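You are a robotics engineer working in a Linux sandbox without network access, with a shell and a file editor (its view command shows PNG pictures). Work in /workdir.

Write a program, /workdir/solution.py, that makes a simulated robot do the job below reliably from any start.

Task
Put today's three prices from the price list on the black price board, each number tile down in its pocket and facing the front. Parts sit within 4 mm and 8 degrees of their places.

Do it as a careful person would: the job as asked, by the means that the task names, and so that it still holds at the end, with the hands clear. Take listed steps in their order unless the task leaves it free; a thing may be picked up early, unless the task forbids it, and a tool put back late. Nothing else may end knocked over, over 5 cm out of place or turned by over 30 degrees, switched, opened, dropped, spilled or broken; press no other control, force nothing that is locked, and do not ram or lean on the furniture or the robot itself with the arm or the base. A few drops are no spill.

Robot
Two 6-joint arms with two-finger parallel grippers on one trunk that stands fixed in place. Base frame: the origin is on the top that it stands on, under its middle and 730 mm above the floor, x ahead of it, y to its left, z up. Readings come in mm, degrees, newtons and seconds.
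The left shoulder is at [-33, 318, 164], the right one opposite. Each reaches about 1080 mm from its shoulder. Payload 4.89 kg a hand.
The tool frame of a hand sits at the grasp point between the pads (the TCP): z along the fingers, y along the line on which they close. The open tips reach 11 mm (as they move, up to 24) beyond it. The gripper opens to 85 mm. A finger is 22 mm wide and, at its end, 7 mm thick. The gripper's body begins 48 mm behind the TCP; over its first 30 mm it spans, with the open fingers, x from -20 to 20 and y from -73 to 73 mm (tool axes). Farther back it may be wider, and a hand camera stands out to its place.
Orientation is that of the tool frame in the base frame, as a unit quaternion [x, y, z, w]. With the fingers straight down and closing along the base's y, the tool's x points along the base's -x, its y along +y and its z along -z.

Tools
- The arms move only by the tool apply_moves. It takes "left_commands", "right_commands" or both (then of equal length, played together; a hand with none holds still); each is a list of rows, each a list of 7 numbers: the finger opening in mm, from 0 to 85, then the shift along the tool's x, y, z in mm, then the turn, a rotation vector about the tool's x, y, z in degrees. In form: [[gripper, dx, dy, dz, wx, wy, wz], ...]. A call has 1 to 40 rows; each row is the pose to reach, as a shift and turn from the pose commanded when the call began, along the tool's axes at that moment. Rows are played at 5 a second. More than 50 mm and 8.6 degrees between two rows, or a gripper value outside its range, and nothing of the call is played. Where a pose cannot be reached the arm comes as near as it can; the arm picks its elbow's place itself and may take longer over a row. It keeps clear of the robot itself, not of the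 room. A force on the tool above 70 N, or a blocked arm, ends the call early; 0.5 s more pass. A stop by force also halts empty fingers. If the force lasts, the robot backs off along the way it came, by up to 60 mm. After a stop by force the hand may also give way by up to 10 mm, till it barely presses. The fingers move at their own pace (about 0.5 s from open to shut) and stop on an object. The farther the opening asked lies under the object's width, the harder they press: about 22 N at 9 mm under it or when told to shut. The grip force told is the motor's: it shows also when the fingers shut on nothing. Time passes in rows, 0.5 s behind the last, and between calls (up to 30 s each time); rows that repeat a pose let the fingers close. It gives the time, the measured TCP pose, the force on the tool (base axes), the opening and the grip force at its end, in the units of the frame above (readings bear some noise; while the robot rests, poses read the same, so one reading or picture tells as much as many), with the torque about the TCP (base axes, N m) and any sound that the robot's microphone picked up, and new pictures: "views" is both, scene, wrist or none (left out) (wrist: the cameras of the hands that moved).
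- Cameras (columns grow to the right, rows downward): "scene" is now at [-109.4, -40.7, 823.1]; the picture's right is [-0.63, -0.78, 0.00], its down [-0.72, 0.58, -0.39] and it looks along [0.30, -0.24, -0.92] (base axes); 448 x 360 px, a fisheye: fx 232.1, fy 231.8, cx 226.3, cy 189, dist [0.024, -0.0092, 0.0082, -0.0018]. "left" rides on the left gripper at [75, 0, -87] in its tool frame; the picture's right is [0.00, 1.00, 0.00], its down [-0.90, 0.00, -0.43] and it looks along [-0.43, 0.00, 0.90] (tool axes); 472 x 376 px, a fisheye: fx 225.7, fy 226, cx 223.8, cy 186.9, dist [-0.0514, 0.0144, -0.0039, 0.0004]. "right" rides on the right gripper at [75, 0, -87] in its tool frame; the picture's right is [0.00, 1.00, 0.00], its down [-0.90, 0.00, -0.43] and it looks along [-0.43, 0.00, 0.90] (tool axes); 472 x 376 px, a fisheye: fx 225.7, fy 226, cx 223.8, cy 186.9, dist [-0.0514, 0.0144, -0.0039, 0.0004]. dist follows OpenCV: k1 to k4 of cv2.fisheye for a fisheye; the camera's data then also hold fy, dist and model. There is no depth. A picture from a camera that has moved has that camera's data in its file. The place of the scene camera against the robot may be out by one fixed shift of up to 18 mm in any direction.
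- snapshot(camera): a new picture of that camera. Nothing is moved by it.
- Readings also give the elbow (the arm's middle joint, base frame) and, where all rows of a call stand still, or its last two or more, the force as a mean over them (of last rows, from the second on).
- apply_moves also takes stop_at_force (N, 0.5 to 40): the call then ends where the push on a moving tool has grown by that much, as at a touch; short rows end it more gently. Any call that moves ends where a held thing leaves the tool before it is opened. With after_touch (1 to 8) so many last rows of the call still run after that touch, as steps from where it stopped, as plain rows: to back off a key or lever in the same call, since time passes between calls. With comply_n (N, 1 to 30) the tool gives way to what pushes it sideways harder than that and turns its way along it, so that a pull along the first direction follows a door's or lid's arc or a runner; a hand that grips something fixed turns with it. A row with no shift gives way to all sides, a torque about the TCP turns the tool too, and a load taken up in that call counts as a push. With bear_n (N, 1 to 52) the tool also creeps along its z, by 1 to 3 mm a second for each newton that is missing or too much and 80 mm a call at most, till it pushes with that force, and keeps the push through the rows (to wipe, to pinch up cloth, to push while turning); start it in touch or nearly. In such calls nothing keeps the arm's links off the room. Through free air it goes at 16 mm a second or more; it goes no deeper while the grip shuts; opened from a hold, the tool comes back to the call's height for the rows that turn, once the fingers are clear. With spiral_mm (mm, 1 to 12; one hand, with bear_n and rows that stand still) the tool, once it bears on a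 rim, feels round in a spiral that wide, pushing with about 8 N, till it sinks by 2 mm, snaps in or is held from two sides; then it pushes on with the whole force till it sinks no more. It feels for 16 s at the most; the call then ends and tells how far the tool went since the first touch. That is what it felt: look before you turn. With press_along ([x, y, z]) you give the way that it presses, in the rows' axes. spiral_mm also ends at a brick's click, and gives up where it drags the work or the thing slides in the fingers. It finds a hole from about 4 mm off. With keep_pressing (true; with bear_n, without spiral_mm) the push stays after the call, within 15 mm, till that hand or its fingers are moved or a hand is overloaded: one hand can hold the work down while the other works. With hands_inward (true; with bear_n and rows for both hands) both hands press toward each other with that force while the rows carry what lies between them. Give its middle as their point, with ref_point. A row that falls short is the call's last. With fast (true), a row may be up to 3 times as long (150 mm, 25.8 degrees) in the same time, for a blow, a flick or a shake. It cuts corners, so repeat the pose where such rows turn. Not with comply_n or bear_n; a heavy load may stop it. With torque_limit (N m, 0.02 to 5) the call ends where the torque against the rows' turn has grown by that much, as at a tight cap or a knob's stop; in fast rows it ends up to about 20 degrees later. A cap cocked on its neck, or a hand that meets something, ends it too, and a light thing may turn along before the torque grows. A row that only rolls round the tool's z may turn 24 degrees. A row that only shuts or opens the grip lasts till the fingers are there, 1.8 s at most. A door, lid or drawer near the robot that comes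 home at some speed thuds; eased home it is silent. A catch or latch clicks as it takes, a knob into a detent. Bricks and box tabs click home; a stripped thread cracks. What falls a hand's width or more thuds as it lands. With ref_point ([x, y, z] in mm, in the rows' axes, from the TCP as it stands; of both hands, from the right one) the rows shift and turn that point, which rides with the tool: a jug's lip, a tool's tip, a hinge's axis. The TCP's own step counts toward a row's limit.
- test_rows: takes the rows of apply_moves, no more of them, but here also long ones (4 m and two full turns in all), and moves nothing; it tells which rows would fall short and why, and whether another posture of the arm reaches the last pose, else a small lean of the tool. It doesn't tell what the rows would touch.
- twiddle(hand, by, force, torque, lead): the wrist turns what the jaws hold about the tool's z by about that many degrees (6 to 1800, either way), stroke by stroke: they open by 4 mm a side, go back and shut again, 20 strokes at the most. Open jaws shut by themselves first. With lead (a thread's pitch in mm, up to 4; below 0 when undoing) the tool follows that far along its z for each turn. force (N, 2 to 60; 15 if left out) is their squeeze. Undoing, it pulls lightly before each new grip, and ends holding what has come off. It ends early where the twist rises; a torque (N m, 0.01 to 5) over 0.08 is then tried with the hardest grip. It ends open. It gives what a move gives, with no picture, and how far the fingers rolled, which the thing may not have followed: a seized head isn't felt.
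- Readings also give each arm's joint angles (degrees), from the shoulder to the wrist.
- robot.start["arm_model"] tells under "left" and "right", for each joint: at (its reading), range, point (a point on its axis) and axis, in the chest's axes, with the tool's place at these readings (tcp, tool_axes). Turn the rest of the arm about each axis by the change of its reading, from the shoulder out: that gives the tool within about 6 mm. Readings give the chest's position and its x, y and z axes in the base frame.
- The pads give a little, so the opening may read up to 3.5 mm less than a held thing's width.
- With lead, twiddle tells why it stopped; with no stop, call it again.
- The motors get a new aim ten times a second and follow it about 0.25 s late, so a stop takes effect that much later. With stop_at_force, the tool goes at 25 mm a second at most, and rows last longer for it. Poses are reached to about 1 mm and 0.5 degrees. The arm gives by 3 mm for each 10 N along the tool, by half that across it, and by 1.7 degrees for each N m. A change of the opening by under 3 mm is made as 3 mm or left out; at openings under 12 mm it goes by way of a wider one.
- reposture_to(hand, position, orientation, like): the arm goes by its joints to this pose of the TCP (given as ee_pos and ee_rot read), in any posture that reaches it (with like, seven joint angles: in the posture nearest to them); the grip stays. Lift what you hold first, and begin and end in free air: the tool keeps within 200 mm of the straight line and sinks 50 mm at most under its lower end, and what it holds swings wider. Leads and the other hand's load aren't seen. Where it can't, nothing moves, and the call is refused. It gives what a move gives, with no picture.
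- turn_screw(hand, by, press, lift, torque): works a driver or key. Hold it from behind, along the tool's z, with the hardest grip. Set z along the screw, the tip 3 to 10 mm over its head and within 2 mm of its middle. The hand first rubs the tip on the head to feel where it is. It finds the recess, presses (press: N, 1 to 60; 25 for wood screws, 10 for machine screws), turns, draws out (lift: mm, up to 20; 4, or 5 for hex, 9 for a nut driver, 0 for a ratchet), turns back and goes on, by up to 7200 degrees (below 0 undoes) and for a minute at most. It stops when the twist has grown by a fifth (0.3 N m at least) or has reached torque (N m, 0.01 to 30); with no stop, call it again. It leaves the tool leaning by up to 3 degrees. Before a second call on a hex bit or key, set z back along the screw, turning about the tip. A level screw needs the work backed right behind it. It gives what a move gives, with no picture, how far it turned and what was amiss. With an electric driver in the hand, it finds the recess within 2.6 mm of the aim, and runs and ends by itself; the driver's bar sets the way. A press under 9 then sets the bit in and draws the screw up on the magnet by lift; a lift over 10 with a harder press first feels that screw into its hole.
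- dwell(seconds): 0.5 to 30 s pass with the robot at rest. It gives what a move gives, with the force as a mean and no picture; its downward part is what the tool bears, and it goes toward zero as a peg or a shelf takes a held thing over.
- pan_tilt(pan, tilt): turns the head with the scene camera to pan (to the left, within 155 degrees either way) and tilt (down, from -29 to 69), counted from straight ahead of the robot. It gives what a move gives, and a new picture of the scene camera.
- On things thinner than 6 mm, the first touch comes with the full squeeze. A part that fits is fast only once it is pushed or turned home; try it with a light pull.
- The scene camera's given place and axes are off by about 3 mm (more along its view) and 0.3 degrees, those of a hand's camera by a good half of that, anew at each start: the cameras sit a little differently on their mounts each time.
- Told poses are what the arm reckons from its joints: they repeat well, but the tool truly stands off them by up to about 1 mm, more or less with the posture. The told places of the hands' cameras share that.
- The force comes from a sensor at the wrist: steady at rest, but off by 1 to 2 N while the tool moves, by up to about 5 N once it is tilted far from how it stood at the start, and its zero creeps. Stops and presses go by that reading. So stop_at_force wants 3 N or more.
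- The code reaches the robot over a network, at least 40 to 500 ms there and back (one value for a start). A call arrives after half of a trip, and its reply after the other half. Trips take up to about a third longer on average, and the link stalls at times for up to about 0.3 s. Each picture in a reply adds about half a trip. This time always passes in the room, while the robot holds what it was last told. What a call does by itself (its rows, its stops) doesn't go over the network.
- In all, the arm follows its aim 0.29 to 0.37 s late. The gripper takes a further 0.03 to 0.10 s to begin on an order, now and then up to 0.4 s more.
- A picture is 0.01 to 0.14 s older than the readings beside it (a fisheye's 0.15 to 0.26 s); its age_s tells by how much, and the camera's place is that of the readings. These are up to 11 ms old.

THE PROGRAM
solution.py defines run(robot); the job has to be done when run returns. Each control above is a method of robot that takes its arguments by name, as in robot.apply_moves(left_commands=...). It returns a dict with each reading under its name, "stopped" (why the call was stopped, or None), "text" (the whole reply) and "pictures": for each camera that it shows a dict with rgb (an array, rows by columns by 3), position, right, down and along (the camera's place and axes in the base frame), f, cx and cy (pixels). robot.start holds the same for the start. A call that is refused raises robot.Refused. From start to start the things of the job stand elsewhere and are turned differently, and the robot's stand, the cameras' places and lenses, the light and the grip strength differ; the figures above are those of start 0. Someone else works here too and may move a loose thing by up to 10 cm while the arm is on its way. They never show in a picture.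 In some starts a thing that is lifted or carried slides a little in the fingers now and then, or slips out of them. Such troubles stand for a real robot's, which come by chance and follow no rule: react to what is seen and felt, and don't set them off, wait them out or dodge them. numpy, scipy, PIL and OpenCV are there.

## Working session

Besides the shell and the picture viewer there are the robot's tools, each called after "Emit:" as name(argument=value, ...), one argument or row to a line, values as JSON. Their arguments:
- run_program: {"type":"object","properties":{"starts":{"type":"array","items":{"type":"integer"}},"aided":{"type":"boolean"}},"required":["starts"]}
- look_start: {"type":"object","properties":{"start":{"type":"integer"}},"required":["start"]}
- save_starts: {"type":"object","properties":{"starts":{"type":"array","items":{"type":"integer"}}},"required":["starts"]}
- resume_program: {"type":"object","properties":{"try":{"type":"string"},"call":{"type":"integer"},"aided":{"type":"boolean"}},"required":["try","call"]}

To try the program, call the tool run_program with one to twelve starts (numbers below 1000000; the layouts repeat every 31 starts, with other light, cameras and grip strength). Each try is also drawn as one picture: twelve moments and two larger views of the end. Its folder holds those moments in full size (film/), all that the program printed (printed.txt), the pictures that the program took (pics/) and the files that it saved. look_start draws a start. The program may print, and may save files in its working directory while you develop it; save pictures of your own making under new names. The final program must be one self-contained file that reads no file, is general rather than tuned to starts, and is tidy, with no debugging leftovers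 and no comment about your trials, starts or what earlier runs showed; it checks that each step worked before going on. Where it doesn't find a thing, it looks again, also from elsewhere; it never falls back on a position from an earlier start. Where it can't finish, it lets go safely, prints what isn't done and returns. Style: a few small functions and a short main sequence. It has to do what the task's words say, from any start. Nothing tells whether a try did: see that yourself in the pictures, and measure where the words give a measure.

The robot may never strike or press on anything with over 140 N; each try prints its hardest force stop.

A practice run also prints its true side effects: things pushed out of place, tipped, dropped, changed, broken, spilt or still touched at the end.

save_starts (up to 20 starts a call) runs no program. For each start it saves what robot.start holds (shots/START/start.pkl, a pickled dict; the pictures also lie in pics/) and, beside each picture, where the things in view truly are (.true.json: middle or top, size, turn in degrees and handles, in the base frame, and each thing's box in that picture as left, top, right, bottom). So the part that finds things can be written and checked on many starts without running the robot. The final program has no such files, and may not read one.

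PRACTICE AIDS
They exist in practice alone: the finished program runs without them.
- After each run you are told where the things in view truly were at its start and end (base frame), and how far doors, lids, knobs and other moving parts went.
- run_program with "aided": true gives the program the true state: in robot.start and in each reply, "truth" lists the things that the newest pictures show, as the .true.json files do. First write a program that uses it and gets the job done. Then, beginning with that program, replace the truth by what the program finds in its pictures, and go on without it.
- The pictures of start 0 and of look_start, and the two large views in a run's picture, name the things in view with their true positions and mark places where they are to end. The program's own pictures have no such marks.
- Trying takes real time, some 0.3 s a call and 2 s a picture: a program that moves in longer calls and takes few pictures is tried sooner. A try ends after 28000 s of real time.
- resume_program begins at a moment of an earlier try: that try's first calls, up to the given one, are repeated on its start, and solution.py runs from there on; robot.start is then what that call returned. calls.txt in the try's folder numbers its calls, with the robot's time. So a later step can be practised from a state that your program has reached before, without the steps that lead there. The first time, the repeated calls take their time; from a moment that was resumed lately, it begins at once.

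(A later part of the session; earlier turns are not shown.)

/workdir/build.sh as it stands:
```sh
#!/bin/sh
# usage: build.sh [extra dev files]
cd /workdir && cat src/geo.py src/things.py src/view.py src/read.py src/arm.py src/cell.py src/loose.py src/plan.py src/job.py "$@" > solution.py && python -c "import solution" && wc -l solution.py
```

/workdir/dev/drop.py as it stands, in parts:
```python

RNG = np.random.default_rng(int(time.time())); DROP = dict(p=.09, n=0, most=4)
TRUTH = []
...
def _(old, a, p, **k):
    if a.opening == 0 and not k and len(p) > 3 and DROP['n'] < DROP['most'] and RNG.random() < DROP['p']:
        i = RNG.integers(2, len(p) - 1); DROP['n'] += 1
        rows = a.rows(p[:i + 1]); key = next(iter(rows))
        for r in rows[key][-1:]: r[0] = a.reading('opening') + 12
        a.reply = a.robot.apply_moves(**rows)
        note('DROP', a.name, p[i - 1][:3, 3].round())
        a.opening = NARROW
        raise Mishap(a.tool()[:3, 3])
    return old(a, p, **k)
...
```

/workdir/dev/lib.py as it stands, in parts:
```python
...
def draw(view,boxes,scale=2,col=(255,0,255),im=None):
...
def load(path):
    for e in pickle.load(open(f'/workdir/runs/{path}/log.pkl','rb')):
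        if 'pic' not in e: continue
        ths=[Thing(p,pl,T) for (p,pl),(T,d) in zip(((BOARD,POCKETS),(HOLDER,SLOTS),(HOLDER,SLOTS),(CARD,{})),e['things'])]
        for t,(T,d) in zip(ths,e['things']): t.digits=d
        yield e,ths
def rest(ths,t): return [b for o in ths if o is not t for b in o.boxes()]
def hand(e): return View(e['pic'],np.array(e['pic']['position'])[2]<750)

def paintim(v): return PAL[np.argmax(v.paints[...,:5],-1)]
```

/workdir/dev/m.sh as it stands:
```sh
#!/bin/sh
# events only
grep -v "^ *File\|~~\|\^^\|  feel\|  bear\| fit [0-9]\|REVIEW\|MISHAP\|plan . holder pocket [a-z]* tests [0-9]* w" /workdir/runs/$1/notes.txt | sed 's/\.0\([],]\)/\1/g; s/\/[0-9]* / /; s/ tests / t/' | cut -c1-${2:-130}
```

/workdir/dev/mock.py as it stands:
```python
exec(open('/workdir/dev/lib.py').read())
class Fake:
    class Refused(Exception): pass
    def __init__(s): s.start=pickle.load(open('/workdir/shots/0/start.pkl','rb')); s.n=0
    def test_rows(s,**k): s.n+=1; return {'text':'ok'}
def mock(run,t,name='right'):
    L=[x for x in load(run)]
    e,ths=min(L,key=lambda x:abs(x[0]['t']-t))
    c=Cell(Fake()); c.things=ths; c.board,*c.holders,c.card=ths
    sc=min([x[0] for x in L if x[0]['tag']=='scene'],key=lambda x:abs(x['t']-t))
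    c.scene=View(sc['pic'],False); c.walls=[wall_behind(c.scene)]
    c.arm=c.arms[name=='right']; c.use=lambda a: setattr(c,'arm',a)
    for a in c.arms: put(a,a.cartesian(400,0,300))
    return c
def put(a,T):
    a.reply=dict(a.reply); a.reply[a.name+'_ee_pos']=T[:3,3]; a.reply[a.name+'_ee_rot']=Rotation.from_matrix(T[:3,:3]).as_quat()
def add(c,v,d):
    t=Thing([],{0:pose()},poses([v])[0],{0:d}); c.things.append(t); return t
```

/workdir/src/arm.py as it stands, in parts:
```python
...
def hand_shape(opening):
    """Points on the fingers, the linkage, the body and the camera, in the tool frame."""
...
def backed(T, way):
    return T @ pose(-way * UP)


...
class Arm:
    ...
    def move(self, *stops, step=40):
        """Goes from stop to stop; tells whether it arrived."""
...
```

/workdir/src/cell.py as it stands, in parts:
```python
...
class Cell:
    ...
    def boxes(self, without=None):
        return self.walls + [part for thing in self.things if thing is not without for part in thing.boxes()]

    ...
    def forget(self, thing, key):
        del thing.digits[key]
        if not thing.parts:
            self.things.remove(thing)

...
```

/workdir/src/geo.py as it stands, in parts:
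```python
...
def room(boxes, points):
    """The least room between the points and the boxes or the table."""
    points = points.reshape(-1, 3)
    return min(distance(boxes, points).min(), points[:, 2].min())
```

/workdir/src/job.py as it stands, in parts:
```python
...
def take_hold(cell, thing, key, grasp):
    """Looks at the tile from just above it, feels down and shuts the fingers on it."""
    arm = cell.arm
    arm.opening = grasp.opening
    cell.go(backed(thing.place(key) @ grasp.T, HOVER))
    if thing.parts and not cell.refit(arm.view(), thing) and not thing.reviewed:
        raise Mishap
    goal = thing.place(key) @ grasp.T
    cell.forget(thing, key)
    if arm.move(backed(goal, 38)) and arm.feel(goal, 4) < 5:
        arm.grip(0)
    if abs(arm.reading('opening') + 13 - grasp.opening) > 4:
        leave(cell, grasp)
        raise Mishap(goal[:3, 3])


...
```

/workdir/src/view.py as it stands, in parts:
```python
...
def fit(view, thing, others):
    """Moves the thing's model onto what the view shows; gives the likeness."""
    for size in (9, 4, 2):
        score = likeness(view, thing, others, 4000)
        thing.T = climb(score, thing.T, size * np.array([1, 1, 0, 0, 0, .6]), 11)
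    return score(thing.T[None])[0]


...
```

Emit:
run_program(
  starts=[157,158,159,160,161,162,163,164,167,168,169,170],
)

```text
start 157: the program ran to its end; ended at 546 s after 412 calls; force stops 0; side effects: none; picture: runs/020_start157/film.png
truly, at the start (base frame, mm): number two tile middle [269.0, 45.0, 32.0], turned -128.0 degrees; number four tile middle [225.0, 78.0, 32.0], turned -128.0 degrees; number five tile middle [382.0, -509.0, 32.0], turned -120.0 degrees; number zero tile middle [340.0, 47.0, 32.0], turned -128.0 degrees; number one tile middle [296.0, 80.0, 32.0], turned -128.0 degrees; number nine tile middle [287.0, -455.0, 32.0], turned -120.0 degrees; number zero tile middle [312.0, 11.0, 32.0], turned -128.0 degrees; number zero tile middle [285.0, -25.0, 32.0], turned -128.0 degrees; number eight tile middle [290.0, -560.0, 32.0], turned -120.0 degrees; number seven tile middle [312.0, -521.0, 32.0], turned -120.0 degrees; number five tile middle [360.0, -548.0, 32.0], turned -120.0 degrees; number six tile middle [335.0, -482.0, 32.0], turned -120.0 degrees; number six tile middle [338.0, -588.0, 32.0], turned -120.0 degrees; tile holder middle [312.0, -521.0, 9.0], turned -120.0 degrees; price list middle [593.0, -277.0, 133.0], turned -94.0 degrees; number three tile middle [241.0, 9.0, 32.0], turned -128.0 degrees
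truly, at the end (base frame, mm): number two tile middle [337.0, -228.0, 105.0], turned -90.0 degrees; number four tile middle [337.0, -268.0, 105.0], turned -90.0 degrees; number five tile middle [337.0, -308.0, 105.0], turned -90.0 degrees; number zero tile middle [337.0, -348.0, 105.0], turned -90.0 degrees; number one tile middle [287.0, -228.0, 69.0], turned -90.0 degrees; number nine tile middle [287.0, -268.0, 69.0], turned -89.0 degrees; number zero tile middle [287.0, -308.0, 69.0], turned -90.0 degrees; number zero tile middle [287.0, -348.0, 69.0], turned -90.0 degrees; number eight tile middle [237.0, -268.0, 33.0], turned -89.0 degrees; number seven tile middle [237.0, -308.0, 33.0], turned -90.0 degrees; number five tile middle [237.0, -348.0, 33.0], turned -90.0 degrees; mill rotor middle [420.0, 535.0, 66.0], turned -90.0 degrees
end 546 806

start 158: the program ran to its end; ended at 746 s after 557 calls; force stops 0; side effects: none; picture: runs/020_start158/film.png
truly, at the start (base frame, mm): number two tile middle [310.0, 88.0, 32.0], turned -93.0 degrees; number four tile middle [255.0, 92.0, 32.0], turned -93.0 degrees; number five tile middle [332.0, -425.0, 32.0], turned -96.0 degrees; number zero tile middle [368.0, 130.0, 32.0], turned -93.0 degrees; number one tile middle [313.0, 133.0, 32.0], turned -93.0 degrees; number nine tile middle [223.0, -413.0, 32.0], turned -96.0 degrees; number zero tile middle [365.0, 85.0, 32.0], turned -93.0 degrees; number zero tile middle [363.0, 40.0, 32.0], turned -93.0 degrees; number eight tile middle [268.0, -509.0, 32.0], turned -96.0 degrees; number seven tile middle [273.0, -464.0, 32.0], turned -96.0 degrees; number five tile middle [328.0, -470.0, 32.0], turned -96.0 degrees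; number three tile middle [308.0, 44.0, 32.0], turned -93.0 degrees; tile holder middle [310.0, 88.0, 9.0], turned -93.0 degrees; number three tile middle [258.0, 136.0, 32.0], turned -93.0 degrees; price list middle [532.0, -301.0, 133.0], turned -77.0 degrees
truly, at the end (base frame, mm): number two tile middle [337.0, -228.0, 105.0], turned -90.0 degrees; number four tile middle [337.0, -268.0, 105.0], turned -90.0 degrees; number five tile middle [337.0, -308.0, 105.0], turned -90.0 degrees; number zero tile middle [337.0, -348.0, 105.0], turned -90.0 degrees; number one tile middle [287.0, -228.0, 69.0], turned -89.0 degrees; number nine tile middle [287.0, -268.0, 69.0], turned -90.0 degrees; number zero tile middle [287.0, -308.0, 69.0], turned -90.0 degrees; number zero tile middle [287.0, -348.0, 69.0], turned -90.0 degrees; number eight tile middle [237.0, -268.0, 33.0], turned -89.0 degrees; number seven tile middle [237.0, -308.0, 33.0], turned -89.0 degrees; number five tile middle [237.0, -348.0, 33.0], turned -90.0 degrees; mill rotor middle [420.0, 535.0, 66.0], turned -90.0 degrees
end 745 1071

start 159: the program ran to its end; ended at 670 s after 516 calls; force stops 0; side effects: none; picture: runs/020_start159/film.png
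truly, at the start (base frame, mm): number two tile middle [270.0, 136.0, 32.0], turned -72.0 degrees; number four tile middle [218.0, 118.0, 32.0], turned -72.0 degrees; number five tile middle [303.0, -314.0, 32.0], turned -83.0 degrees; number zero tile middle [308.0, 195.0, 32.0], turned -72.0 degrees; number one tile middle [256.0, 178.0, 32.0], turned -72.0 degrees; number nine tile middle [194.0, -327.0, 32.0], turned -83.0 degrees; number zero tile middle [322.0, 153.0, 32.0], turned -72.0 degrees; number zero tile middle [336.0, 110.0, 32.0], turned -72.0 degrees; number eight tile middle [259.0, -410.0, 32.0], turned -83.0 degrees; number seven tile middle [254.0, -365.0, 32.0], turned -83.0 degrees; number five tile middle [308.0, -358.0, 32.0], turned -83.0 degrees; price list middle [464.0, -193.0, 133.0], turned -88.0 degrees; number six tile middle [314.0, -403.0, 32.0], turned -83.0 degrees; number three tile middle [284.0, 93.0, 32.0], turned -72.0 degrees; number six tile middle [248.0, -320.0, 32.0], turned -83.0 degrees; tile holder middle [270.0, 136.0, 9.0], turned -72.0 degrees
truly, at the end (base frame, mm): number two tile middle [237.0, -128.0, 105.0], turned -89.0 degrees; number four tile middle [237.0, -168.0, 105.0], turned -90.0 degrees; number five tile middle [237.0, -208.0, 105.0], turned -90.0 degrees; number zero tile middle [237.0, -248.0, 105.0], turned -90.0 degrees; number one tile middle [187.0, -128.0, 69.0], turned -90.0 degrees; number nine tile middle [187.0, -168.0, 69.0], turned -90.0 degrees; number zero tile middle [187.0, -208.0, 69.0], turned -90.0 degrees; number zero tile middle [187.0, -248.0, 69.0], turned -90.0 degrees; number eight tile middle [137.0, -168.0, 33.0], turned -90.0 degrees; number seven tile middle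 [137.0, -208.0, 33.0], turned -90.0 degrees; number five tile middle [137.0, -248.0, 33.0], turned -90.0 degrees
end 670 974

start 160: the program ran to its end; ended at 664 s after 469 calls; force stops 0; side effects: none; picture: runs/020_start160/film.png
truly, at the start (base frame, mm): number two tile middle [339.0, 76.0, 32.0], turned -82.0 degrees; number four tile middle [285.0, 68.0, 32.0], turned -82.0 degrees; number five tile middle [369.0, -437.0, 32.0], turned -81.0 degrees; number zero tile middle [387.0, 128.0, 32.0], turned -82.0 degrees; number one tile middle [333.0, 120.0, 32.0], turned -82.0 degrees; number nine tile middle [261.0, -454.0, 32.0], turned -81.0 degrees; number zero tile middle [394.0, 84.0, 32.0], turned -82.0 degrees; number zero tile middle [400.0, 39.0, 32.0], turned -82.0 degrees; number eight tile middle [329.0, -534.0, 32.0], turned -81.0 degrees; number seven tile middle [322.0, -490.0, 32.0], turned -81.0 degrees; number five tile middle [376.0, -481.0, 32.0], turned -81.0 degrees; number three tile middle [346.0, 31.0, 32.0], turned -82.0 degrees; price list middle [553.0, -139.0, 133.0], turned -95.0 degrees; tile holder middle [339.0, 76.0, 9.0], turned -82.0 degrees; number three tile middle [278.0, 112.0, 32.0], turned -82.0 degrees
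truly, at the end (base frame, mm): number two tile middle [337.0, -229.0, 105.0], turned -90.0 degrees; number four tile middle [337.0, -268.0, 105.0], turned -90.0 degrees; number five tile middle [337.0, -308.0, 105.0], turned -90.0 degrees; number zero tile middle [337.0, -348.0, 105.0], turned -90.0 degrees; number one tile middle [287.0, -228.0, 69.0], turned -90.0 degrees; number nine tile middle [287.0, -268.0, 69.0], turned -90.0 degrees; number zero tile middle [287.0, -308.0, 69.0], turned -90.0 degrees; number zero tile middle [287.0, -349.0, 69.0], turned -90.0 degrees; number eight tile middle [237.0, -268.0, 33.0], turned -90.0 degrees; number seven tile middle [236.0, -309.0, 33.0], turned -90.0 degrees; number five tile middle [237.0, -349.0, 33.0], turned -90.0 degrees; mill rotor middle [420.0, 535.0, 66.0], turned -90.0 degrees
end 664 936

start 161: the program ran to its end; ended at 647 s after 511 calls; force stops 0; side effects: none; picture: runs/020_start161/film.png
truly, at the start (base frame, mm): number two tile middle [286.0, 67.0, 32.0], turned -53.0 degrees; number four tile middle [242.0, 34.0, 32.0], turned -53.0 degrees; number five tile middle [327.0, -410.0, 32.0], turned -88.0 degrees; number zero tile middle [302.0, 136.0, 32.0], turned -53.0 degrees; number one tile middle [258.0, 103.0, 32.0], turned -53.0 degrees; number nine tile middle [217.0, -414.0, 32.0], turned -88.0 degrees; number zero tile middle [329.0, 100.0, 32.0], turned -53.0 degrees; number zero tile middle [357.0, 64.0, 32.0], turned -53.0 degrees; number eight tile middle [275.0, -502.0, 32.0], turned -88.0 degrees; number seven tile middle [273.0, -457.0, 32.0], turned -88.0 degrees; number five tile middle [328.0, -455.0, 32.0], turned -88.0 degrees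; number three tile middle [313.0, 31.0, 32.0], turned -53.0 degrees; price list middle [564.0, -182.0, 133.0], turned -84.0 degrees; tile holder middle [286.0, 67.0, 9.0], turned -53.0 degrees; number three tile middle [215.0, 70.0, 32.0], turned -53.0 degrees
truly, at the end (base frame, mm): number two tile middle [337.0, -228.0, 105.0], turned -90.0 degrees; number four tile middle [337.0, -268.0, 105.0], turned -90.0 degrees; number five tile middle [337.0, -308.0, 105.0], turned -90.0 degrees; number zero tile middle [337.0, -348.0, 105.0], turned -90.0 degrees; number one tile middle [287.0, -228.0, 69.0], turned -90.0 degrees; number nine tile middle [287.0, -268.0, 69.0], turned -90.0 degrees; number zero tile middle [287.0, -308.0, 69.0], turned -90.0 degrees; number zero tile middle [287.0, -348.0, 69.0], turned -90.0 degrees; number eight tile middle [237.0, -268.0, 33.0], turned -90.0 degrees; number seven tile middle [237.0, -308.0, 33.0], turned -90.0 degrees; number five tile middle [237.0, -348.0, 33.0], turned -90.0 degrees; mill rotor middle [420.0, 535.0, 66.0], turned -90.0 degrees
end 646 954

start 162: the program ran to its end; ended at 702 s after 446 calls; force stops 0; side effects: none; picture: runs/020_start162/film.png
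truly, at the start (base frame, mm): number two tile middle [372.0, 122.0, 32.0], turned -91.0 degrees; number four tile middle [317.0, 123.0, 32.0], turned -91.0 degrees; number five tile middle [350.0, -366.0, 32.0], turned -73.0 degrees; number zero tile middle [428.0, 166.0, 32.0], turned -91.0 degrees; number one tile middle [373.0, 167.0, 32.0], turned -91.0 degrees; number nine tile middle [245.0, -398.0, 32.0], turned -73.0 degrees; number zero tile middle [427.0, 121.0, 32.0], turned -91.0 degrees; number zero tile middle [426.0, 76.0, 32.0], turned -91.0 degrees; number eight tile middle [324.0, -468.0, 32.0], turned -73.0 degrees; number seven tile middle [311.0, -425.0, 32.0], turned -73.0 degrees; number five tile middle [363.0, -410.0, 32.0], turned -73.0 degrees; number three tile middle [371.0, 77.0, 32.0], turned -91.0 degrees; tile holder middle [372.0, 122.0, 9.0], turned -91.0 degrees; price list middle [578.0, -209.0, 133.0], turned -82.0 degrees; number three tile middle [318.0, 168.0, 32.0], turned -91.0 degrees
truly, at the end (base frame, mm): number two tile middle [337.0, -128.0, 105.0], turned -90.0 degrees; number four tile middle [337.0, -168.0, 105.0], turned -90.0 degrees; number five tile middle [337.0, -208.0, 105.0], turned -90.0 degrees; number zero tile middle [337.0, -248.0, 105.0], turned -90.0 degrees; number one tile middle [287.0, -128.0, 69.0], turned -90.0 degrees; number nine tile middle [287.0, -168.0, 69.0], turned -90.0 degrees; number zero tile middle [287.0, -208.0, 69.0], turned -90.0 degrees; number zero tile middle [287.0, -248.0, 69.0], turned -90.0 degrees; number eight tile middle [237.0, -168.0, 33.0], turned -90.0 degrees; number seven tile middle [237.0, -208.0, 33.0], turned -90.0 degrees; number five tile middle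 [237.0, -248.0, 33.0], turned -90.0 degrees
end 702 1007

start 163: the program ran to its end; ended at 614 s after 348 calls; force stops 0; side effects: none; picture: runs/020_start163/film.png
truly, at the start (base frame, mm): number two tile middle [195.0, 169.0, 32.0], turned -111.0 degrees; number four tile middle [144.0, 189.0, 32.0], turned -111.0 degrees; number five tile middle [333.0, -356.0, 32.0], turned -111.0 degrees; number zero tile middle [262.0, 191.0, 32.0], turned -111.0 degrees; number one tile middle [211.0, 211.0, 32.0], turned -111.0 degrees; number nine tile middle [231.0, -316.0, 32.0], turned -111.0 degrees; number zero tile middle [246.0, 149.0, 32.0], turned -111.0 degrees; number zero tile middle [230.0, 107.0, 32.0], turned -111.0 degrees; number eight tile middle [249.0, -420.0, 32.0], turned -111.0 degrees; number seven tile middle [266.0, -378.0, 32.0], turned -111.0 degrees; number five tile middle [317.0, -398.0, 32.0], turned -111.0 degrees; price list middle [485.0, -154.0, 133.0], turned -87.0 degrees
truly, at the end (base frame, mm): number two tile middle [337.0, -128.0, 105.0], turned -90.0 degrees; number four tile middle [337.0, -168.0, 105.0], turned -89.0 degrees; number five tile middle [337.0, -208.0, 105.0], turned -89.0 degrees; number zero tile middle [337.0, -248.0, 105.0], turned -90.0 degrees; number one tile middle [287.0, -128.0, 69.0], turned -90.0 degrees; number nine tile middle [287.0, -168.0, 69.0], turned -90.0 degrees; number zero tile middle [287.0, -208.0, 69.0], turned -90.0 degrees; number zero tile middle [287.0, -248.0, 69.0], turned -90.0 degrees; number eight tile middle [237.0, -168.0, 33.0], turned -90.0 degrees; number seven tile middle [237.0, -208.0, 33.0], turned -90.0 degrees; number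 five tile middle [237.0, -248.0, 33.0], turned -89.0 degrees
end 614 862

start 164: the program ran to its end; ended at 862 s after 544 calls; force stops 0; side effects: none; picture: runs/020_start164/film.png
truly, at the start (base frame, mm): number two tile middle [363.0, 163.0, 32.0], turned -95.0 degrees; number four tile middle [308.0, 167.0, 32.0], turned -95.0 degrees; number five tile middle [395.0, -345.0, 32.0], turned -79.0 degrees; number zero tile middle [422.0, 203.0, 32.0], turned -95.0 degrees; number one tile middle [367.0, 208.0, 32.0], turned -95.0 degrees; number nine tile middle [287.0, -366.0, 32.0], turned -79.0 degrees; number zero tile middle [418.0, 158.0, 32.0], turned -95.0 degrees; number zero tile middle [414.0, 114.0, 32.0], turned -95.0 degrees; number eight tile middle [359.0, -444.0, 32.0], turned -79.0 degrees; number seven tile middle [350.0, -399.0, 32.0], turned -79.0 degrees; number five tile middle [404.0, -389.0, 32.0], turned -79.0 degrees; price list middle [582.0, -47.0, 133.0], turned -90.0 degrees; number six tile middle [413.0, -433.0, 32.0], turned -79.0 degrees; number three tile middle [360.0, 118.0, 32.0], turned -95.0 degrees; number six tile middle [341.0, -355.0, 32.0], turned -79.0 degrees; tile holder middle [363.0, 163.0, 9.0], turned -95.0 degrees
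truly, at the end (base frame, mm): number two tile middle [337.0, -128.0, 105.0], turned -90.0 degrees; number four tile middle [337.0, -168.0, 105.0], turned -90.0 degrees; number five tile middle [337.0, -208.0, 105.0], turned -90.0 degrees; number zero tile middle [337.0, -248.0, 105.0], turned -90.0 degrees; number one tile middle [287.0, -128.0, 69.0], turned -90.0 degrees; number nine tile middle [287.0, -168.0, 69.0], turned -90.0 degrees; number zero tile middle [287.0, -208.0, 69.0], turned -90.0 degrees; number zero tile middle [287.0, -248.0, 69.0], turned -90.0 degrees; number eight tile middle [237.0, -168.0, 33.0], turned -90.0 degrees; number seven tile middle [237.0, -208.0, 33.0], turned -90.0 degrees; number five tile middle [237.0, -248.0, 33.0], turned -90.0 degrees
end 862 1186

start 167: the program ran to its end; ended at 630 s after 405 calls; force stops 0; side effects: none; picture: runs/020_start167/film.png
truly, at the start (base frame, mm): number two tile middle [304.0, 50.0, 32.0], turned -123.0 degrees; number four tile middle [258.0, 80.0, 32.0], turned -123.0 degrees; number five tile middle [433.0, -471.0, 32.0], turned -84.0 degrees; number zero tile middle [375.0, 59.0, 32.0], turned -123.0 degrees; number one tile middle [328.0, 88.0, 32.0], turned -123.0 degrees; number nine tile middle [324.0, -483.0, 32.0], turned -84.0 degrees; number zero tile middle [350.0, 21.0, 32.0], turned -123.0 degrees; number zero tile middle [326.0, -17.0, 32.0], turned -123.0 degrees; number eight tile middle [389.0, -567.0, 32.0], turned -84.0 degrees; number seven tile middle [384.0, -522.0, 32.0], turned -84.0 degrees; number five tile middle [438.0, -516.0, 32.0], turned -84.0 degrees; number three tile middle [280.0, 13.0, 32.0], turned -123.0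 degrees; price list middle [579.0, -174.0, 133.0], turned -94.0 degrees; tile holder middle [304.0, 50.0, 9.0], turned -123.0 degrees; number three tile middle [282.0, 118.0, 32.0], turned -123.0 degrees
truly, at the end (base frame, mm): number two tile middle [337.0, -228.0, 105.0], turned -90.0 degrees; number four tile middle [337.0, -269.0, 105.0], turned -90.0 degrees; number five tile middle [337.0, -308.0, 105.0], turned -90.0 degrees; number zero tile middle [337.0, -348.0, 105.0], turned -90.0 degrees; number one tile middle [287.0, -228.0, 69.0], turned -90.0 degrees; number nine tile middle [287.0, -268.0, 69.0], turned -90.0 degrees; number zero tile middle [287.0, -308.0, 69.0], turned -90.0 degrees; number zero tile middle [287.0, -348.0, 69.0], turned -90.0 degrees; number eight tile middle [237.0, -268.0, 33.0], turned -90.0 degrees; number seven tile middle [237.0, -308.0, 33.0], turned -90.0 degrees; number five tile middle [237.0, -348.0, 33.0], turned -90.0 degrees; mill rotor middle [420.0, 535.0, 66.0], turned -90.0 degrees
end 630 874

start 168: the program ran to its end; ended at 583 s after 345 calls; force stops 0; side effects: none; picture: runs/020_start168/film.png
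truly, at the start (base frame, mm): number two tile middle [312.0, 75.0, 32.0], turned -112.0 degrees; number four tile middle [261.0, 95.0, 32.0], turned -112.0 degrees; number five tile middle [364.0, -416.0, 32.0], turned -118.0 degrees; number zero tile middle [380.0, 96.0, 32.0], turned -112.0 degrees; number one tile middle [329.0, 117.0, 32.0], turned -112.0 degrees; number nine tile middle [266.0, -365.0, 32.0], turned -118.0 degrees; number zero tile middle [363.0, 54.0, 32.0], turned -112.0 degrees; number zero tile middle [346.0, 12.0, 32.0], turned -112.0 degrees; number eight tile middle [274.0, -470.0, 32.0], turned -118.0 degrees; number seven tile middle [294.0, -431.0, 32.0], turned -118.0 degrees; number five tile middle [343.0, -456.0, 32.0], turned -118.0 degrees; price list middle [547.0, -115.0, 133.0], turned -93.0 degrees; number three tile middle [295.0, 33.0, 32.0], turned -112.0 degrees; tile holder middle [312.0, 75.0, 9.0], turned -112.0 degrees
truly, at the end (base frame, mm): number two tile middle [287.0, -178.0, 105.0], turned -90.0 degrees; number four tile middle [287.0, -218.0, 105.0], turned -90.0 degrees; number five tile middle [287.0, -258.0, 105.0], turned -90.0 degrees; number zero tile middle [287.0, -298.0, 105.0], turned -90.0 degrees; number one tile middle [237.0, -178.0, 69.0], turned -90.0 degrees; number nine tile middle [237.0, -218.0, 69.0], turned -90.0 degrees; number zero tile middle [237.0, -258.0, 69.0], turned -90.0 degrees; number zero tile middle [237.0, -298.0, 69.0], turned -90.0 degrees; number eight tile middle [187.0, -218.0, 33.0], turned -90.0 degrees; number seven tile middle [187.0, -258.0, 33.0], turned -90.0 degrees; number five tile middle [187.0, -298.0, 33.0], turned -90.0 degrees
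end 583 825

start 169: the program ran to its end; ended at 668 s after 396 calls; force stops 0; side effects: none; picture: runs/020_start169/film.png
truly, at the start (base frame, mm): number two tile middle [325.0, 138.0, 32.0], turned -90.0 degrees; number four tile middle [270.0, 137.0, 32.0], turned -90.0 degrees; number five tile middle [322.0, -334.0, 32.0], turned -68.0 degrees; number zero tile middle [380.0, 183.0, 32.0], turned -90.0 degrees; number one tile middle [325.0, 183.0, 32.0], turned -90.0 degrees; number nine tile middle [220.0, -375.0, 32.0], turned -68.0 degrees; number zero tile middle [380.0, 138.0, 32.0], turned -90.0 degrees; number zero tile middle [380.0, 93.0, 32.0], turned -90.0 degrees; number eight tile middle [304.0, -438.0, 32.0], turned -68.0 degrees; number seven tile middle [288.0, -396.0, 32.0], turned -68.0 degrees; number five tile middle [339.0, -376.0, 32.0], turned -68.0 degrees; price list middle [538.0, -88.0, 133.0], turned -92.0 degrees; number six tile middle [355.0, -418.0, 32.0], turned -68.0 degrees; number three tile middle [325.0, 93.0, 32.0], turned -90.0 degrees; number six tile middle [271.0, -354.0, 32.0], turned -68.0 degrees; tile holder middle [288.0, -396.0, 9.0], turned -68.0 degrees
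truly, at the end (base frame, mm): number two tile middle [337.0, -128.0, 105.0], turned -90.0 degrees; number four tile middle [337.0, -168.0, 105.0], turned -90.0 degrees; number five tile middle [337.0, -208.0, 105.0], turned -90.0 degrees; number zero tile middle [337.0, -248.0, 105.0], turned -90.0 degrees; number one tile middle [287.0, -128.0, 69.0], turned -90.0 degrees; number nine tile middle [287.0, -168.0, 69.0], turned -90.0 degrees; number zero tile middle [287.0, -208.0, 69.0], turned -90.0 degrees; number zero tile middle [287.0, -248.0, 69.0], turned -90.0 degrees; number eight tile middle [237.0, -168.0, 33.0], turned -90.0 degrees; number seven tile middle [237.0, -208.0, 33.0], turned -90.0 degrees; number five tile middle [237.0, -248.0, 33.0], turned -90.0 degrees
end 668 889

start 170: the program ran to its end; ended at 531 s after 307 calls; force stops 0; side effects: none; picture: runs/020_start170/film.png
truly, at the start (base frame, mm): number two tile middle [393.0, 170.0, 32.0], turned -98.0 degrees; number four tile middle [338.0, 177.0, 32.0], turned -98.0 degrees; number five tile middle [311.0, -371.0, 32.0], turned -121.0 degrees; number zero tile middle [453.0, 207.0, 32.0], turned -98.0 degrees; number one tile middle [399.0, 214.0, 32.0], turned -98.0 degrees; number nine tile middle [216.0, -315.0, 32.0], turned -121.0 degrees; number zero tile middle [447.0, 162.0, 32.0], turned -98.0 degrees; number zero tile middle [441.0, 118.0, 32.0], turned -98.0 degrees; number eight tile middle [217.0, -420.0, 32.0], turned -121.0 degrees; number seven tile middle [240.0, -382.0, 32.0], turned -121.0 degrees; number five tile middle [287.0, -410.0, 32.0], turned -121.0 degrees; price list middle [527.0, -200.0, 133.0], turned -86.0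 degrees; number three tile middle [387.0, 125.0, 32.0], turned -98.0 degrees; tile holder middle [393.0, 170.0, 9.0], turned -98.0 degrees; number three tile middle [344.0, 222.0, 32.0], turned -98.0 degrees
truly, at the end (base frame, mm): number two tile middle [337.0, -129.0, 105.0], turned -90.0 degrees; number four tile middle [337.0, -168.0, 105.0], turned -89.0 degrees; number five tile middle [337.0, -208.0, 105.0], turned -90.0 degrees; number zero tile middle [337.0, -249.0, 105.0], turned -90.0 degrees; number one tile middle [287.0, -128.0, 69.0], turned -90.0 degrees; number nine tile middle [287.0, -168.0, 69.0], turned -90.0 degrees; number zero tile middle [287.0, -209.0, 69.0], turned -90.0 degrees; number zero tile middle [287.0, -249.0, 69.0], turned -90.0 degrees; number eight tile middle [237.0, -168.0, 33.0], turned -90.0 degrees; number seven tile middle [237.0, -208.0, 33.0], turned -90.0 degrees; number five tile middle [237.0, -249.0, 33.0], turned -90.0 degrees; number three tile middle [345.0, 222.0, 32.0], turned -98.0 degrees
end 531 707
```

```bash
cd /workdir; ls runs/020_start164; for s in 157 158 159 160 161 162 163 164 167 168 169 170; do echo "== $s $(grep -c 'bear [48]' runs/020_start$s/notes.txt) spirals"; dev/m.sh 020_start$s 140 | grep -v "survey\|calib\|prices\|read holder True [-0-9]*$\|read board True [-0-9]*$\|END"; done
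```

```text
calls.txt
film
film.png
log.pkl
notes.txt
pics
printed.txt
solution.py
== 157 6 spirals
94 read holder True --N876655
205 plan None holder STANCE0 right t3 w 5.0 slant 0 area 550 lift 1 to [495, -630, 25]
245 FIT_TILE 26 5 [495, -630, 15] [493, -629, 25] [0, 0, 1] 584
263   turned [0, 0, 1] 9
263 plan 9 tile pocket right t3 w 5.0 slant 0 area 550 lift 1 to [287, -268, 69]
== 158 11 spirals
118 read holder True --N876655
123 plan 7 holder pocket right t38 NONE
123 plan 7 holder STANCE0 right t3 w 5.0 slant 0 area 550 lift 1 to [420, -660, 25]
177 FIT_TILE 20 5 [420, -660, 15] [420, -659, 25] [0, 0, 1] 685
177   turned [0, -0, 1] 7
177 plan 7 tile pocket right t15 w 5.0 slant 15 area 561 lift 1 to [238, -308, 33]
284 FIT_TILE 27 5 [269, -509, 33] [268, -510, 33] [0, 0, 1] 428
302   turned [0, -0, 1] 8
302 plan 8 tile pocket right t3 w 5.0 slant 0 area 550 lift 1 to [238, -268, 33]
378 plan None holder STANCE0 right t29 w 32.0 slant 15 area 141 lift 1 to [315, -615, 25]
426 FIT_TILE 34 5 [315, -615, 15] [314, -613, 25] [0, 0, 1] 546
426   turned [0, 0, 1] 9
426 plan 9 tile pocket right t3 w 5.0 slant 0 area 550 lift 1 to [288, -268, 69]
== 159 9 spirals
126 read holder True --N876655
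278 plan None holder STANCE0 right t39 w 5.0 slant 30 area 287 lift 1 to [345, -570, 25]
326 FIT_TILE 27 5 [345, -570, 15] [345, -572, 25] [0, 0, 1] 680
326   turned [-0, 0, 1] 9
326 plan 9 tile pocket right t3 w 5.0 slant 0 area 550 lift 1 to [186, -169, 69]
644   SHORT left [238.5, -131.8, 198.5, -125.3, -126.8, -1.2] [239.3, -134.6, 195.5, -125.8, -127.3, -1.3] 18.2 None
== 160 7 spirals
30   SHORT left [406.1, -130.1, 255, -164, -74.1, 0.1] [408.9, -129, 251.8, -163.7, -74.6, -0.5] 18.5 None
101 read holder True --N876655
243 FIT_TILE 25 5 [373, -470, 33] [375, -480, 33] [0, 0, 1] 484
243   turned [0, 0, 1] 5
243 plan 5 tile pocket right t31 w 5.0 slant 30 area 283 lift 1 to [236, -347, 33]
311 plan None holder STANCE0 right t14 w 5.0 slant 15 area 561 lift 1 to [210, -705, 25]
366 FIT_TILE 31 5 [210, -705, 15] [209, -704, 25] [0, 0, 1] 620
380   turned [-0, 0, 1] 9
380 plan 9 tile pocket right t3 w 5.0 slant 0 area 550 lift 1 to [286, -267, 69]
== 161 7 spirals
106 read holder True --N876655
111 plan 7 holder pocket right t38 NONE
111 plan 7 holder STANCE0 right t7 w 5.0 slant 15 area 561 lift 1 to [375, -660, 25]
159 FIT_TILE 23 5 [375, -660, 15] [374, -660, 25] [0, 0, 1] 687
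159   turned [-0, 0, 1] 7
159 plan 7 tile pocket right t15 w 5.0 slant 15 area 561 lift 1 to [236, -308, 33]
277 plan None holder STANCE0 right t37 w 32.0 slant 15 area 141 lift 1 to [255, -675, 25]
324 FIT_TILE 31 5 [255, -675, 15] [254, -675, 25] [0, 0, 1] 618
324   turned [0, 0, 1] 9
324 plan 9 tile pocket right t3 w 5.0 slant 0 area 550 lift 1 to [286, -268, 69]
== 162 11 spirals
118 read holder True --N876655
236 plan None holder STANCE0 right t28 w 32.0 slant 15 area 141 lift 1 to [390, -615, 25]
289 FIT_TILE 27 5 [390, -615, 15] [389, -615, 25] [0, 0, 1] 571
289   turned [0, 0, 1] 9
289 plan 9 tile pocket right t3 w 5.0 slant 0 area 550 lift 1 to [288, -167, 69]
386 FIT_TILE 34 5 [372, 168, 33] [374, 168, 31] [0, 0, 1] 448
386   turned [0, 0, 1] 1
386 plan 1 tile pocket left t3 w 5.0 slant 0 area 550 lift 1 to [288, -127, 69]
431 FIT_TILE 40 5 [374, 168, 33] [374, 168, 29] [0, 0, 1] 414
431   turned [-0, -0, 1] 1
431 plan 1 tile pocket left t3 w 5.0 slant 0 area 550 lift 1 to [288, -127, 69]
== 163 11 spirals
154   SHORT right [235.2, -200.4, 126.2, 117.1, -118.8, 18.9] [234.2, -198.3, 123, 117.9, -119.6, 17.5] 5.1 None
185 FIT_TILE 20 5 [450, -510, 15] [449, -511, 25] [0, 0, 1] 622
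185   turned [-0, -0, 1] 7
185 plan 7 tile pocket right t3 w 5.0 slant 0 area 550 lift 1 to [237, -209, 33]
532   SHORT left [337, -249.2, 201.9, -127.4, -126.5, 0.5] [336.9, -247.4, 197.2, -126.9, -126, 0.5] 17.9 None
== 164 11 spirals
211 FIT_TILE 26 5 [239, -166, 35] [243, -149, 23] [1, 0, 0] 882
211   turned [-1, -0, 0] 8
227 plan 8 tile STANCE0 left t1 NONE
240 plan 8 tile STANCE1 left t2 NONE
247 plan 8 tile STANCE2 right t9 w 32.0 slant 0 area 110 lift 1 to [210, 105, 2]
292 FIT_TILE 31 5 [210, 105, 15] [209, 105, 2] [1, 0, 0] 1406
292   turned [-1, -0, -0] 8
304   SHORT right [397.4, -298.7, 482.4, 12.9, -179.5, -0.1] [392.8, -299, 481.7, -12.8, 179.2, 0.2] 45.2 None
312 plan 8 tile STANCE0 left t9 NONE
312 plan 8 tile STANCE1 left t4 w 50.0 slant 45 area 21 lift 1 to [390, 375, 16]
364 FIT_TILE 36 5 [390, 375, 15] [391, 376, 16] [0, 1, 0] 593
384   turned [0, 1, 0] 8
384 plan 8 tile STANCE0 left t7 w 5.0 slant 45 area 475 lift 1 to [480, 435, 25]
432 FIT_TILE 41 5 [480, 435, 15] [481, 435, 25] [0, 0, 1] 555
432   turned [0, -0, 1] 8
432 plan 8 tile pocket left t3 w 5.0 slant 0 area 550 lift 1 to [238, -167, 33]
== 167 5 spirals
434 FIT_TILE 27 5 [366, 65, 33] [373, 59, 31] [0, 0, 1] 352
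452   turned [0, 0, 1] None
452 plan None tile STANCE0 left t3 w 5.0 slant 0 area 550 lift 1 to [465, 105, 25]
493 FIT_TILE 32 5 [465, 105, 15] [464, 105, 25] [0, 0, 1] 544
493   turned [0, 0, 1] 0
493 plan 0 tile pocket left t3 w 5.0 slant 0 area 550 lift 1 to [337, -348, 105]
534   SHORT left [336.7, -348.3, 198.9, -127, 127.4, 0.2] [336.7, -347.9, 194.9, -127, 127.4, 0.2] 18.0 None
== 168 10 spirals
== 169 3 spirals
128 read holder True --N876655
238 plan None holder STANCE0 right t28 w 32.0 slant 15 area 141 lift 1 to [345, -600, 25]
300 FIT_TILE 27 5 [345, -600, 15] [344, -599, 25] [0, 0, 1] 561
300   turned [0, 0, 1] 9
300 plan 9 tile pocket right t3 w 5.0 slant 0 area 550 lift 1 to [287, -167, 69]
== 170 9 spirals
474   SHORT left [337, -169.4, 198.8, -126.5, -127.9, -0.5] [336.7, -168.8, 194.6, -126.5, -127.9, -0.5] 17.9 None
```

View /workdir/runs/020_start164/film.png

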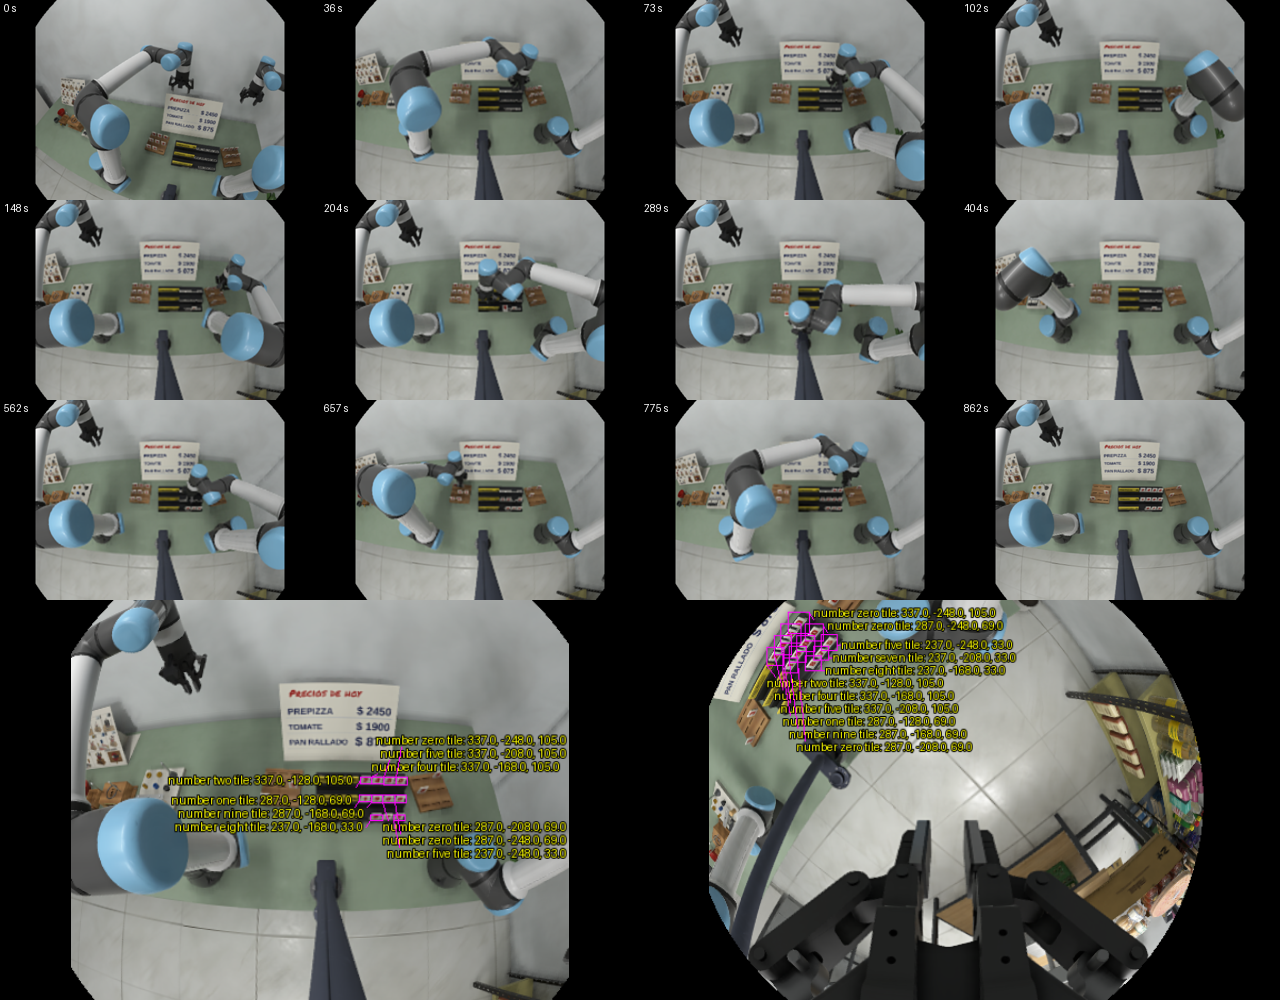

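```bash
cd /workdir; for s in 158 160 162 164 167; do echo "== $s"; grep -B4 MISHAP runs/020_start$s/notes.txt | grep -v "^--" | sed 's/\.0\([],]\)/\1/g' | cut -c1-150; done; grep -h "bear" runs/020*/notes.txt | awk '{print $3, $7, $8, $9, $10,$11,$12}' | sed 's/ [0-9.]* / /' | sort | uniq -c | sort -rn | head
```

```text
== 158
224/21   bear 4 [-0.3, -1.1, -11.6] 4.8 stopped in row 5 (right hand): it sank a
228/22 plan 8 holder pocket right tests 3 w 5.0 slant 0 area 550 lift 1 to [238, -268, 33]
234/22 fit 25 holder 0.84 [273.3, -464.7, -6] d [-0.1, -0.4, -0.1]
238/22   feel [0.2, -0.49, 0.61] 17.9 None
242/22 MISHAP [268.9, -508.7, 110.7]
== 160
172/15   bear None [0.3, 0.1, -0.1] 4.8 None
176/16 plan 5 holder pocket right tests 31 w 5.0 slant 30 area 283 lift 1 to [236, -347, 33]
195/17 fit 23 holder 0.87 [320.5, -490.8, 9.4] d [-1, -1.9, 0.6]
199/17   feel [0.29, -0.49, -0.08] 18.1 None
203/17 MISHAP [372.7, -469.7, 121.2]
== 162
332/25   bear 4 [-1.6, -0.8, -11.3] 4.9 stopped in row 5 (right hand): it sank a
346/26 plan 1 holder pocket left tests 4 w 5.0 slant 0 area 550 lift 1 to [288, -127, 69]
351/26 fit 32 holder 0.92 [371.8, 122.6, -1.6] d [1.1, 0.3, -0.6]
356/26   feel [0.05, -0.11, -0.29] 18.4 None
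359/26 MISHAP [372.5, 167.7, 113.8]
386/35 FIT_TILE 34 5 [372, 168, 33] [374, 168, 31] [0, 0, 1] 448
386/36   turned [0, 0, 1] 1
386/36 plan 1 tile pocket left tests 3 w 5.0 slant 0 area 550 lift 1 to [288, -127, 69]
400/36   feel [0.19, -0.06, -0.39] 18.1 None
404/36 MISHAP [373.9, 167.5, 124.6]
== 164
138/15   bear 4 [-0.3, -0.9, -12.4] 4.8 stopped in row 5 (right hand): it sank a
142/15 plan 8 holder pocket right tests 3 w 5.0 slant 0 area 550 lift 1 to [238, -167, 33]
150/16 fit 24 holder 0.87 [352.3, -399.5, 11.1] d [0.3, 0, 0.1]
155/16   feel [0.19, -0.45, -0.39] 18.0 None
165/16 MISHAP [239.2, -166.5, 169.2]
== 167
380/21   bear None [0.3, 0, 0] 4.8 None
384/22 plan 0 holder pocket right tests 3 w 5.0 slant 0 area 550 lift 1 to [337, -348, 105]
392/22 fit 25 holder 0.82 [295.6, 56.7, -32.8] d [-4.2, 2.9, -0.8]
395/22   feel [0.17, 0.33, 24.71] 18.0 stopped in row 6 (ri
399/22 MISHAP [366.23, 64.77, 55.99]
     65 4 stopped in row 5 (right
     34 None None    
     28 4 stopped in row 5 (left
      6 4 None    
      1 8 None    
```

```bash
cd /workdir; export OMP_NUM_THREADS=1 OPENBLAS_NUM_THREADS=1; grep -n "35[0-9]\.\|40[0-4]\." runs/020_start162/calls.txt | head -14 | cut -c1-170; grep "holder" runs/020_start167/notes.txt | grep "fit" | cut -c1-90; cat > dev/w11.py <<'E'
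exec(open('/workdir/dev/mock.py').read())
L=list(load(sys.argv[1])); ims=[]
for i in map(int,sys.argv[2:]):
    e,ths=L[i]; v=hand(e); t=min(ths[1:3],key=lambda t:norm(t.T[:3,3]-v.eye)); fit(v,t,rest(ths,t)); im=draw(v,t.boxes(),2)
    ims.append(np.hstack([im[:500,100:850],cv2.resize(paintim(v),None,fx=2,fy=2)[:500,100:850]]))
cv2.imwrite('dev/out.png',np.vstack(ims))
E
python dev/w11.py 020_start167 25
```

```text
250:250 351.2 s apply_moves
251:251 351.3 s snapshot
252:252 352.9 s apply_moves
253:253 355.6 s apply_moves
254:254 357.4 s apply_moves
255:255 359.1 s apply_moves
256:256 359.2 s test_rows
280:280 400.1 s apply_moves
281:281 401.9 s apply_moves
282:282 403.8 s apply_moves
283:283 403.9 s test_rows
50/9 fit 8 holder 0.9 [302.0, 52.0, -32.9] d [-12.3, -10.1, -0.4]
82/11 fit 15 holder 0.81 [383.1, -520.6, 6.7] d [-9.5, -7.9, 0.4]
94/13 fit 17 holder 0.88 [383.5, -519.9, 7.2] d [0.4, 0.7, 0.5]
130/14 fit 18 holder 0.85 [383.4, -521.1, 6.9] d [-0.1, -1.2, -0.3]
170/16 fit 19 holder 0.89 [382.6, -519.2, 6.3] d [-0.8, 1.9, -0.6]
208/17 fit 20 holder 0.9 [383.4, -521.4, 6.3] d [0.8, -2.2, 0.0]
245/18 fit 21 holder 0.84 [303.9, 51.0, -32.6] d [1.9, -1.0, 0.3]
283/19 fit 22 holder 0.83 [302.0, 54.6, -30.9] d [-1.9, 3.6, 1.7]
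321/20 fit 23 holder 0.83 [299.8, 53.8, -32.0] d [-2.2, -0.8, -1.1]
361/21 fit 24 holder 0.92 [382.0, -521.2, 6.0] d [-1.4, 0.2, -0.3]
392/22 fit 25 holder 0.82 [295.6, 56.7, -32.8] d [-4.2, 2.9, -0.8]
545/40 fit 37 holder 0.79 [304.8, 52.8, -27.9] d [9.2, -3.9, 4.9]
577/41 fit 38 holder 0.84 [302.4, 53.2, -28.4] d [-2.4, 0.4, -0.5]
```

View /workdir/dev/out.png

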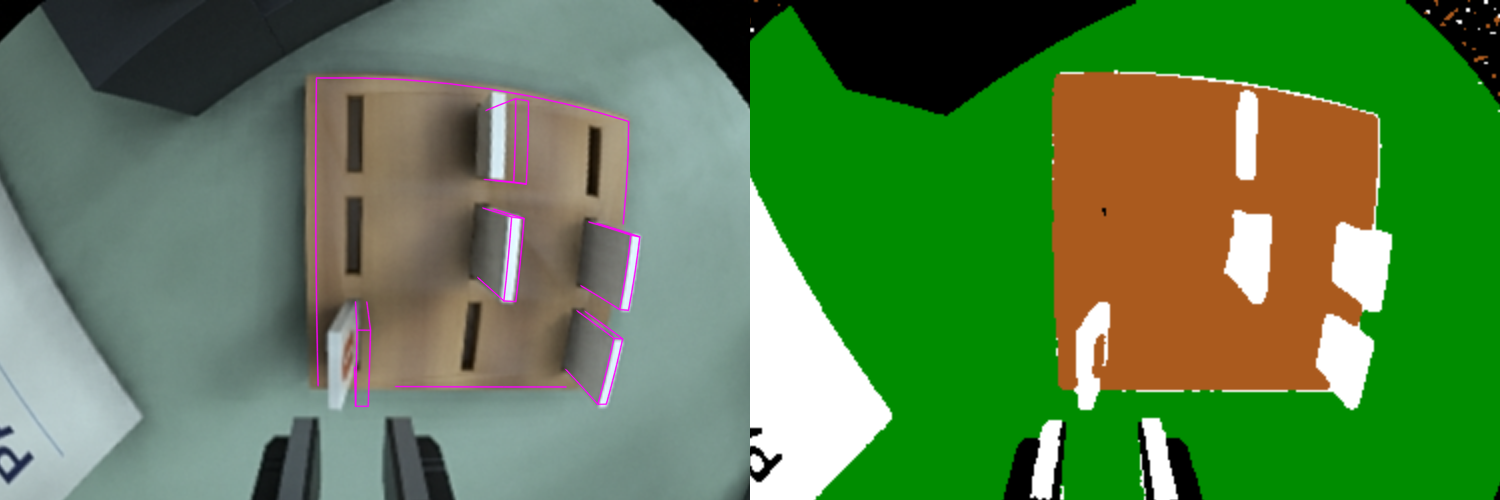

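```bash
cd /workdir; python - <<'E'
s=open('src/job.py').read()
s=s.replace('''    """Looks at the tile from just above it, feels down and shuts the fingers on it."""''',
'''    """Looks at the tile from just above it, feels down, with the fingers wide if there is room, and shuts them."""''')
s=s.replace('''    cell.forget(thing, key)
    if arm.move(backed(goal, 38))''','''    cell.forget(thing, key)
    narrow, wide = (arm.room(cell.boxes(), [goal, backed(goal, 35)], hand_shape(grasp.opening + more)) for more in (0, 12))
    arm.opening += 12 * (wide >= min(narrow, 3))
    if arm.move(backed(goal, 38))''')
s=s.replace("arm.opening += 12 * (wide >= min(narrow, 3))","arm.opening += 12 if wide >= min(narrow, 3) else 0")
open('src/job.py','w').write(s)
s=open('dev/drop.py').read()
s=s.replace("p=.09, n=0, most=4","p=.12, n=0, most=2").replace("np.random.default_rng(int(time.time()))","np.random.default_rng()")
s=s.replace("len(p) > 3 and DROP","len(p) > 3 and norm((p[-1] - p[0])[:2, 3]) > 20 and DROP").replace("p=.12","p=.25")
open('dev/drop.py','w').write(s)
E
./build.sh dev/harness.py dev/drop.py
```

```text
1281 solution.py
```

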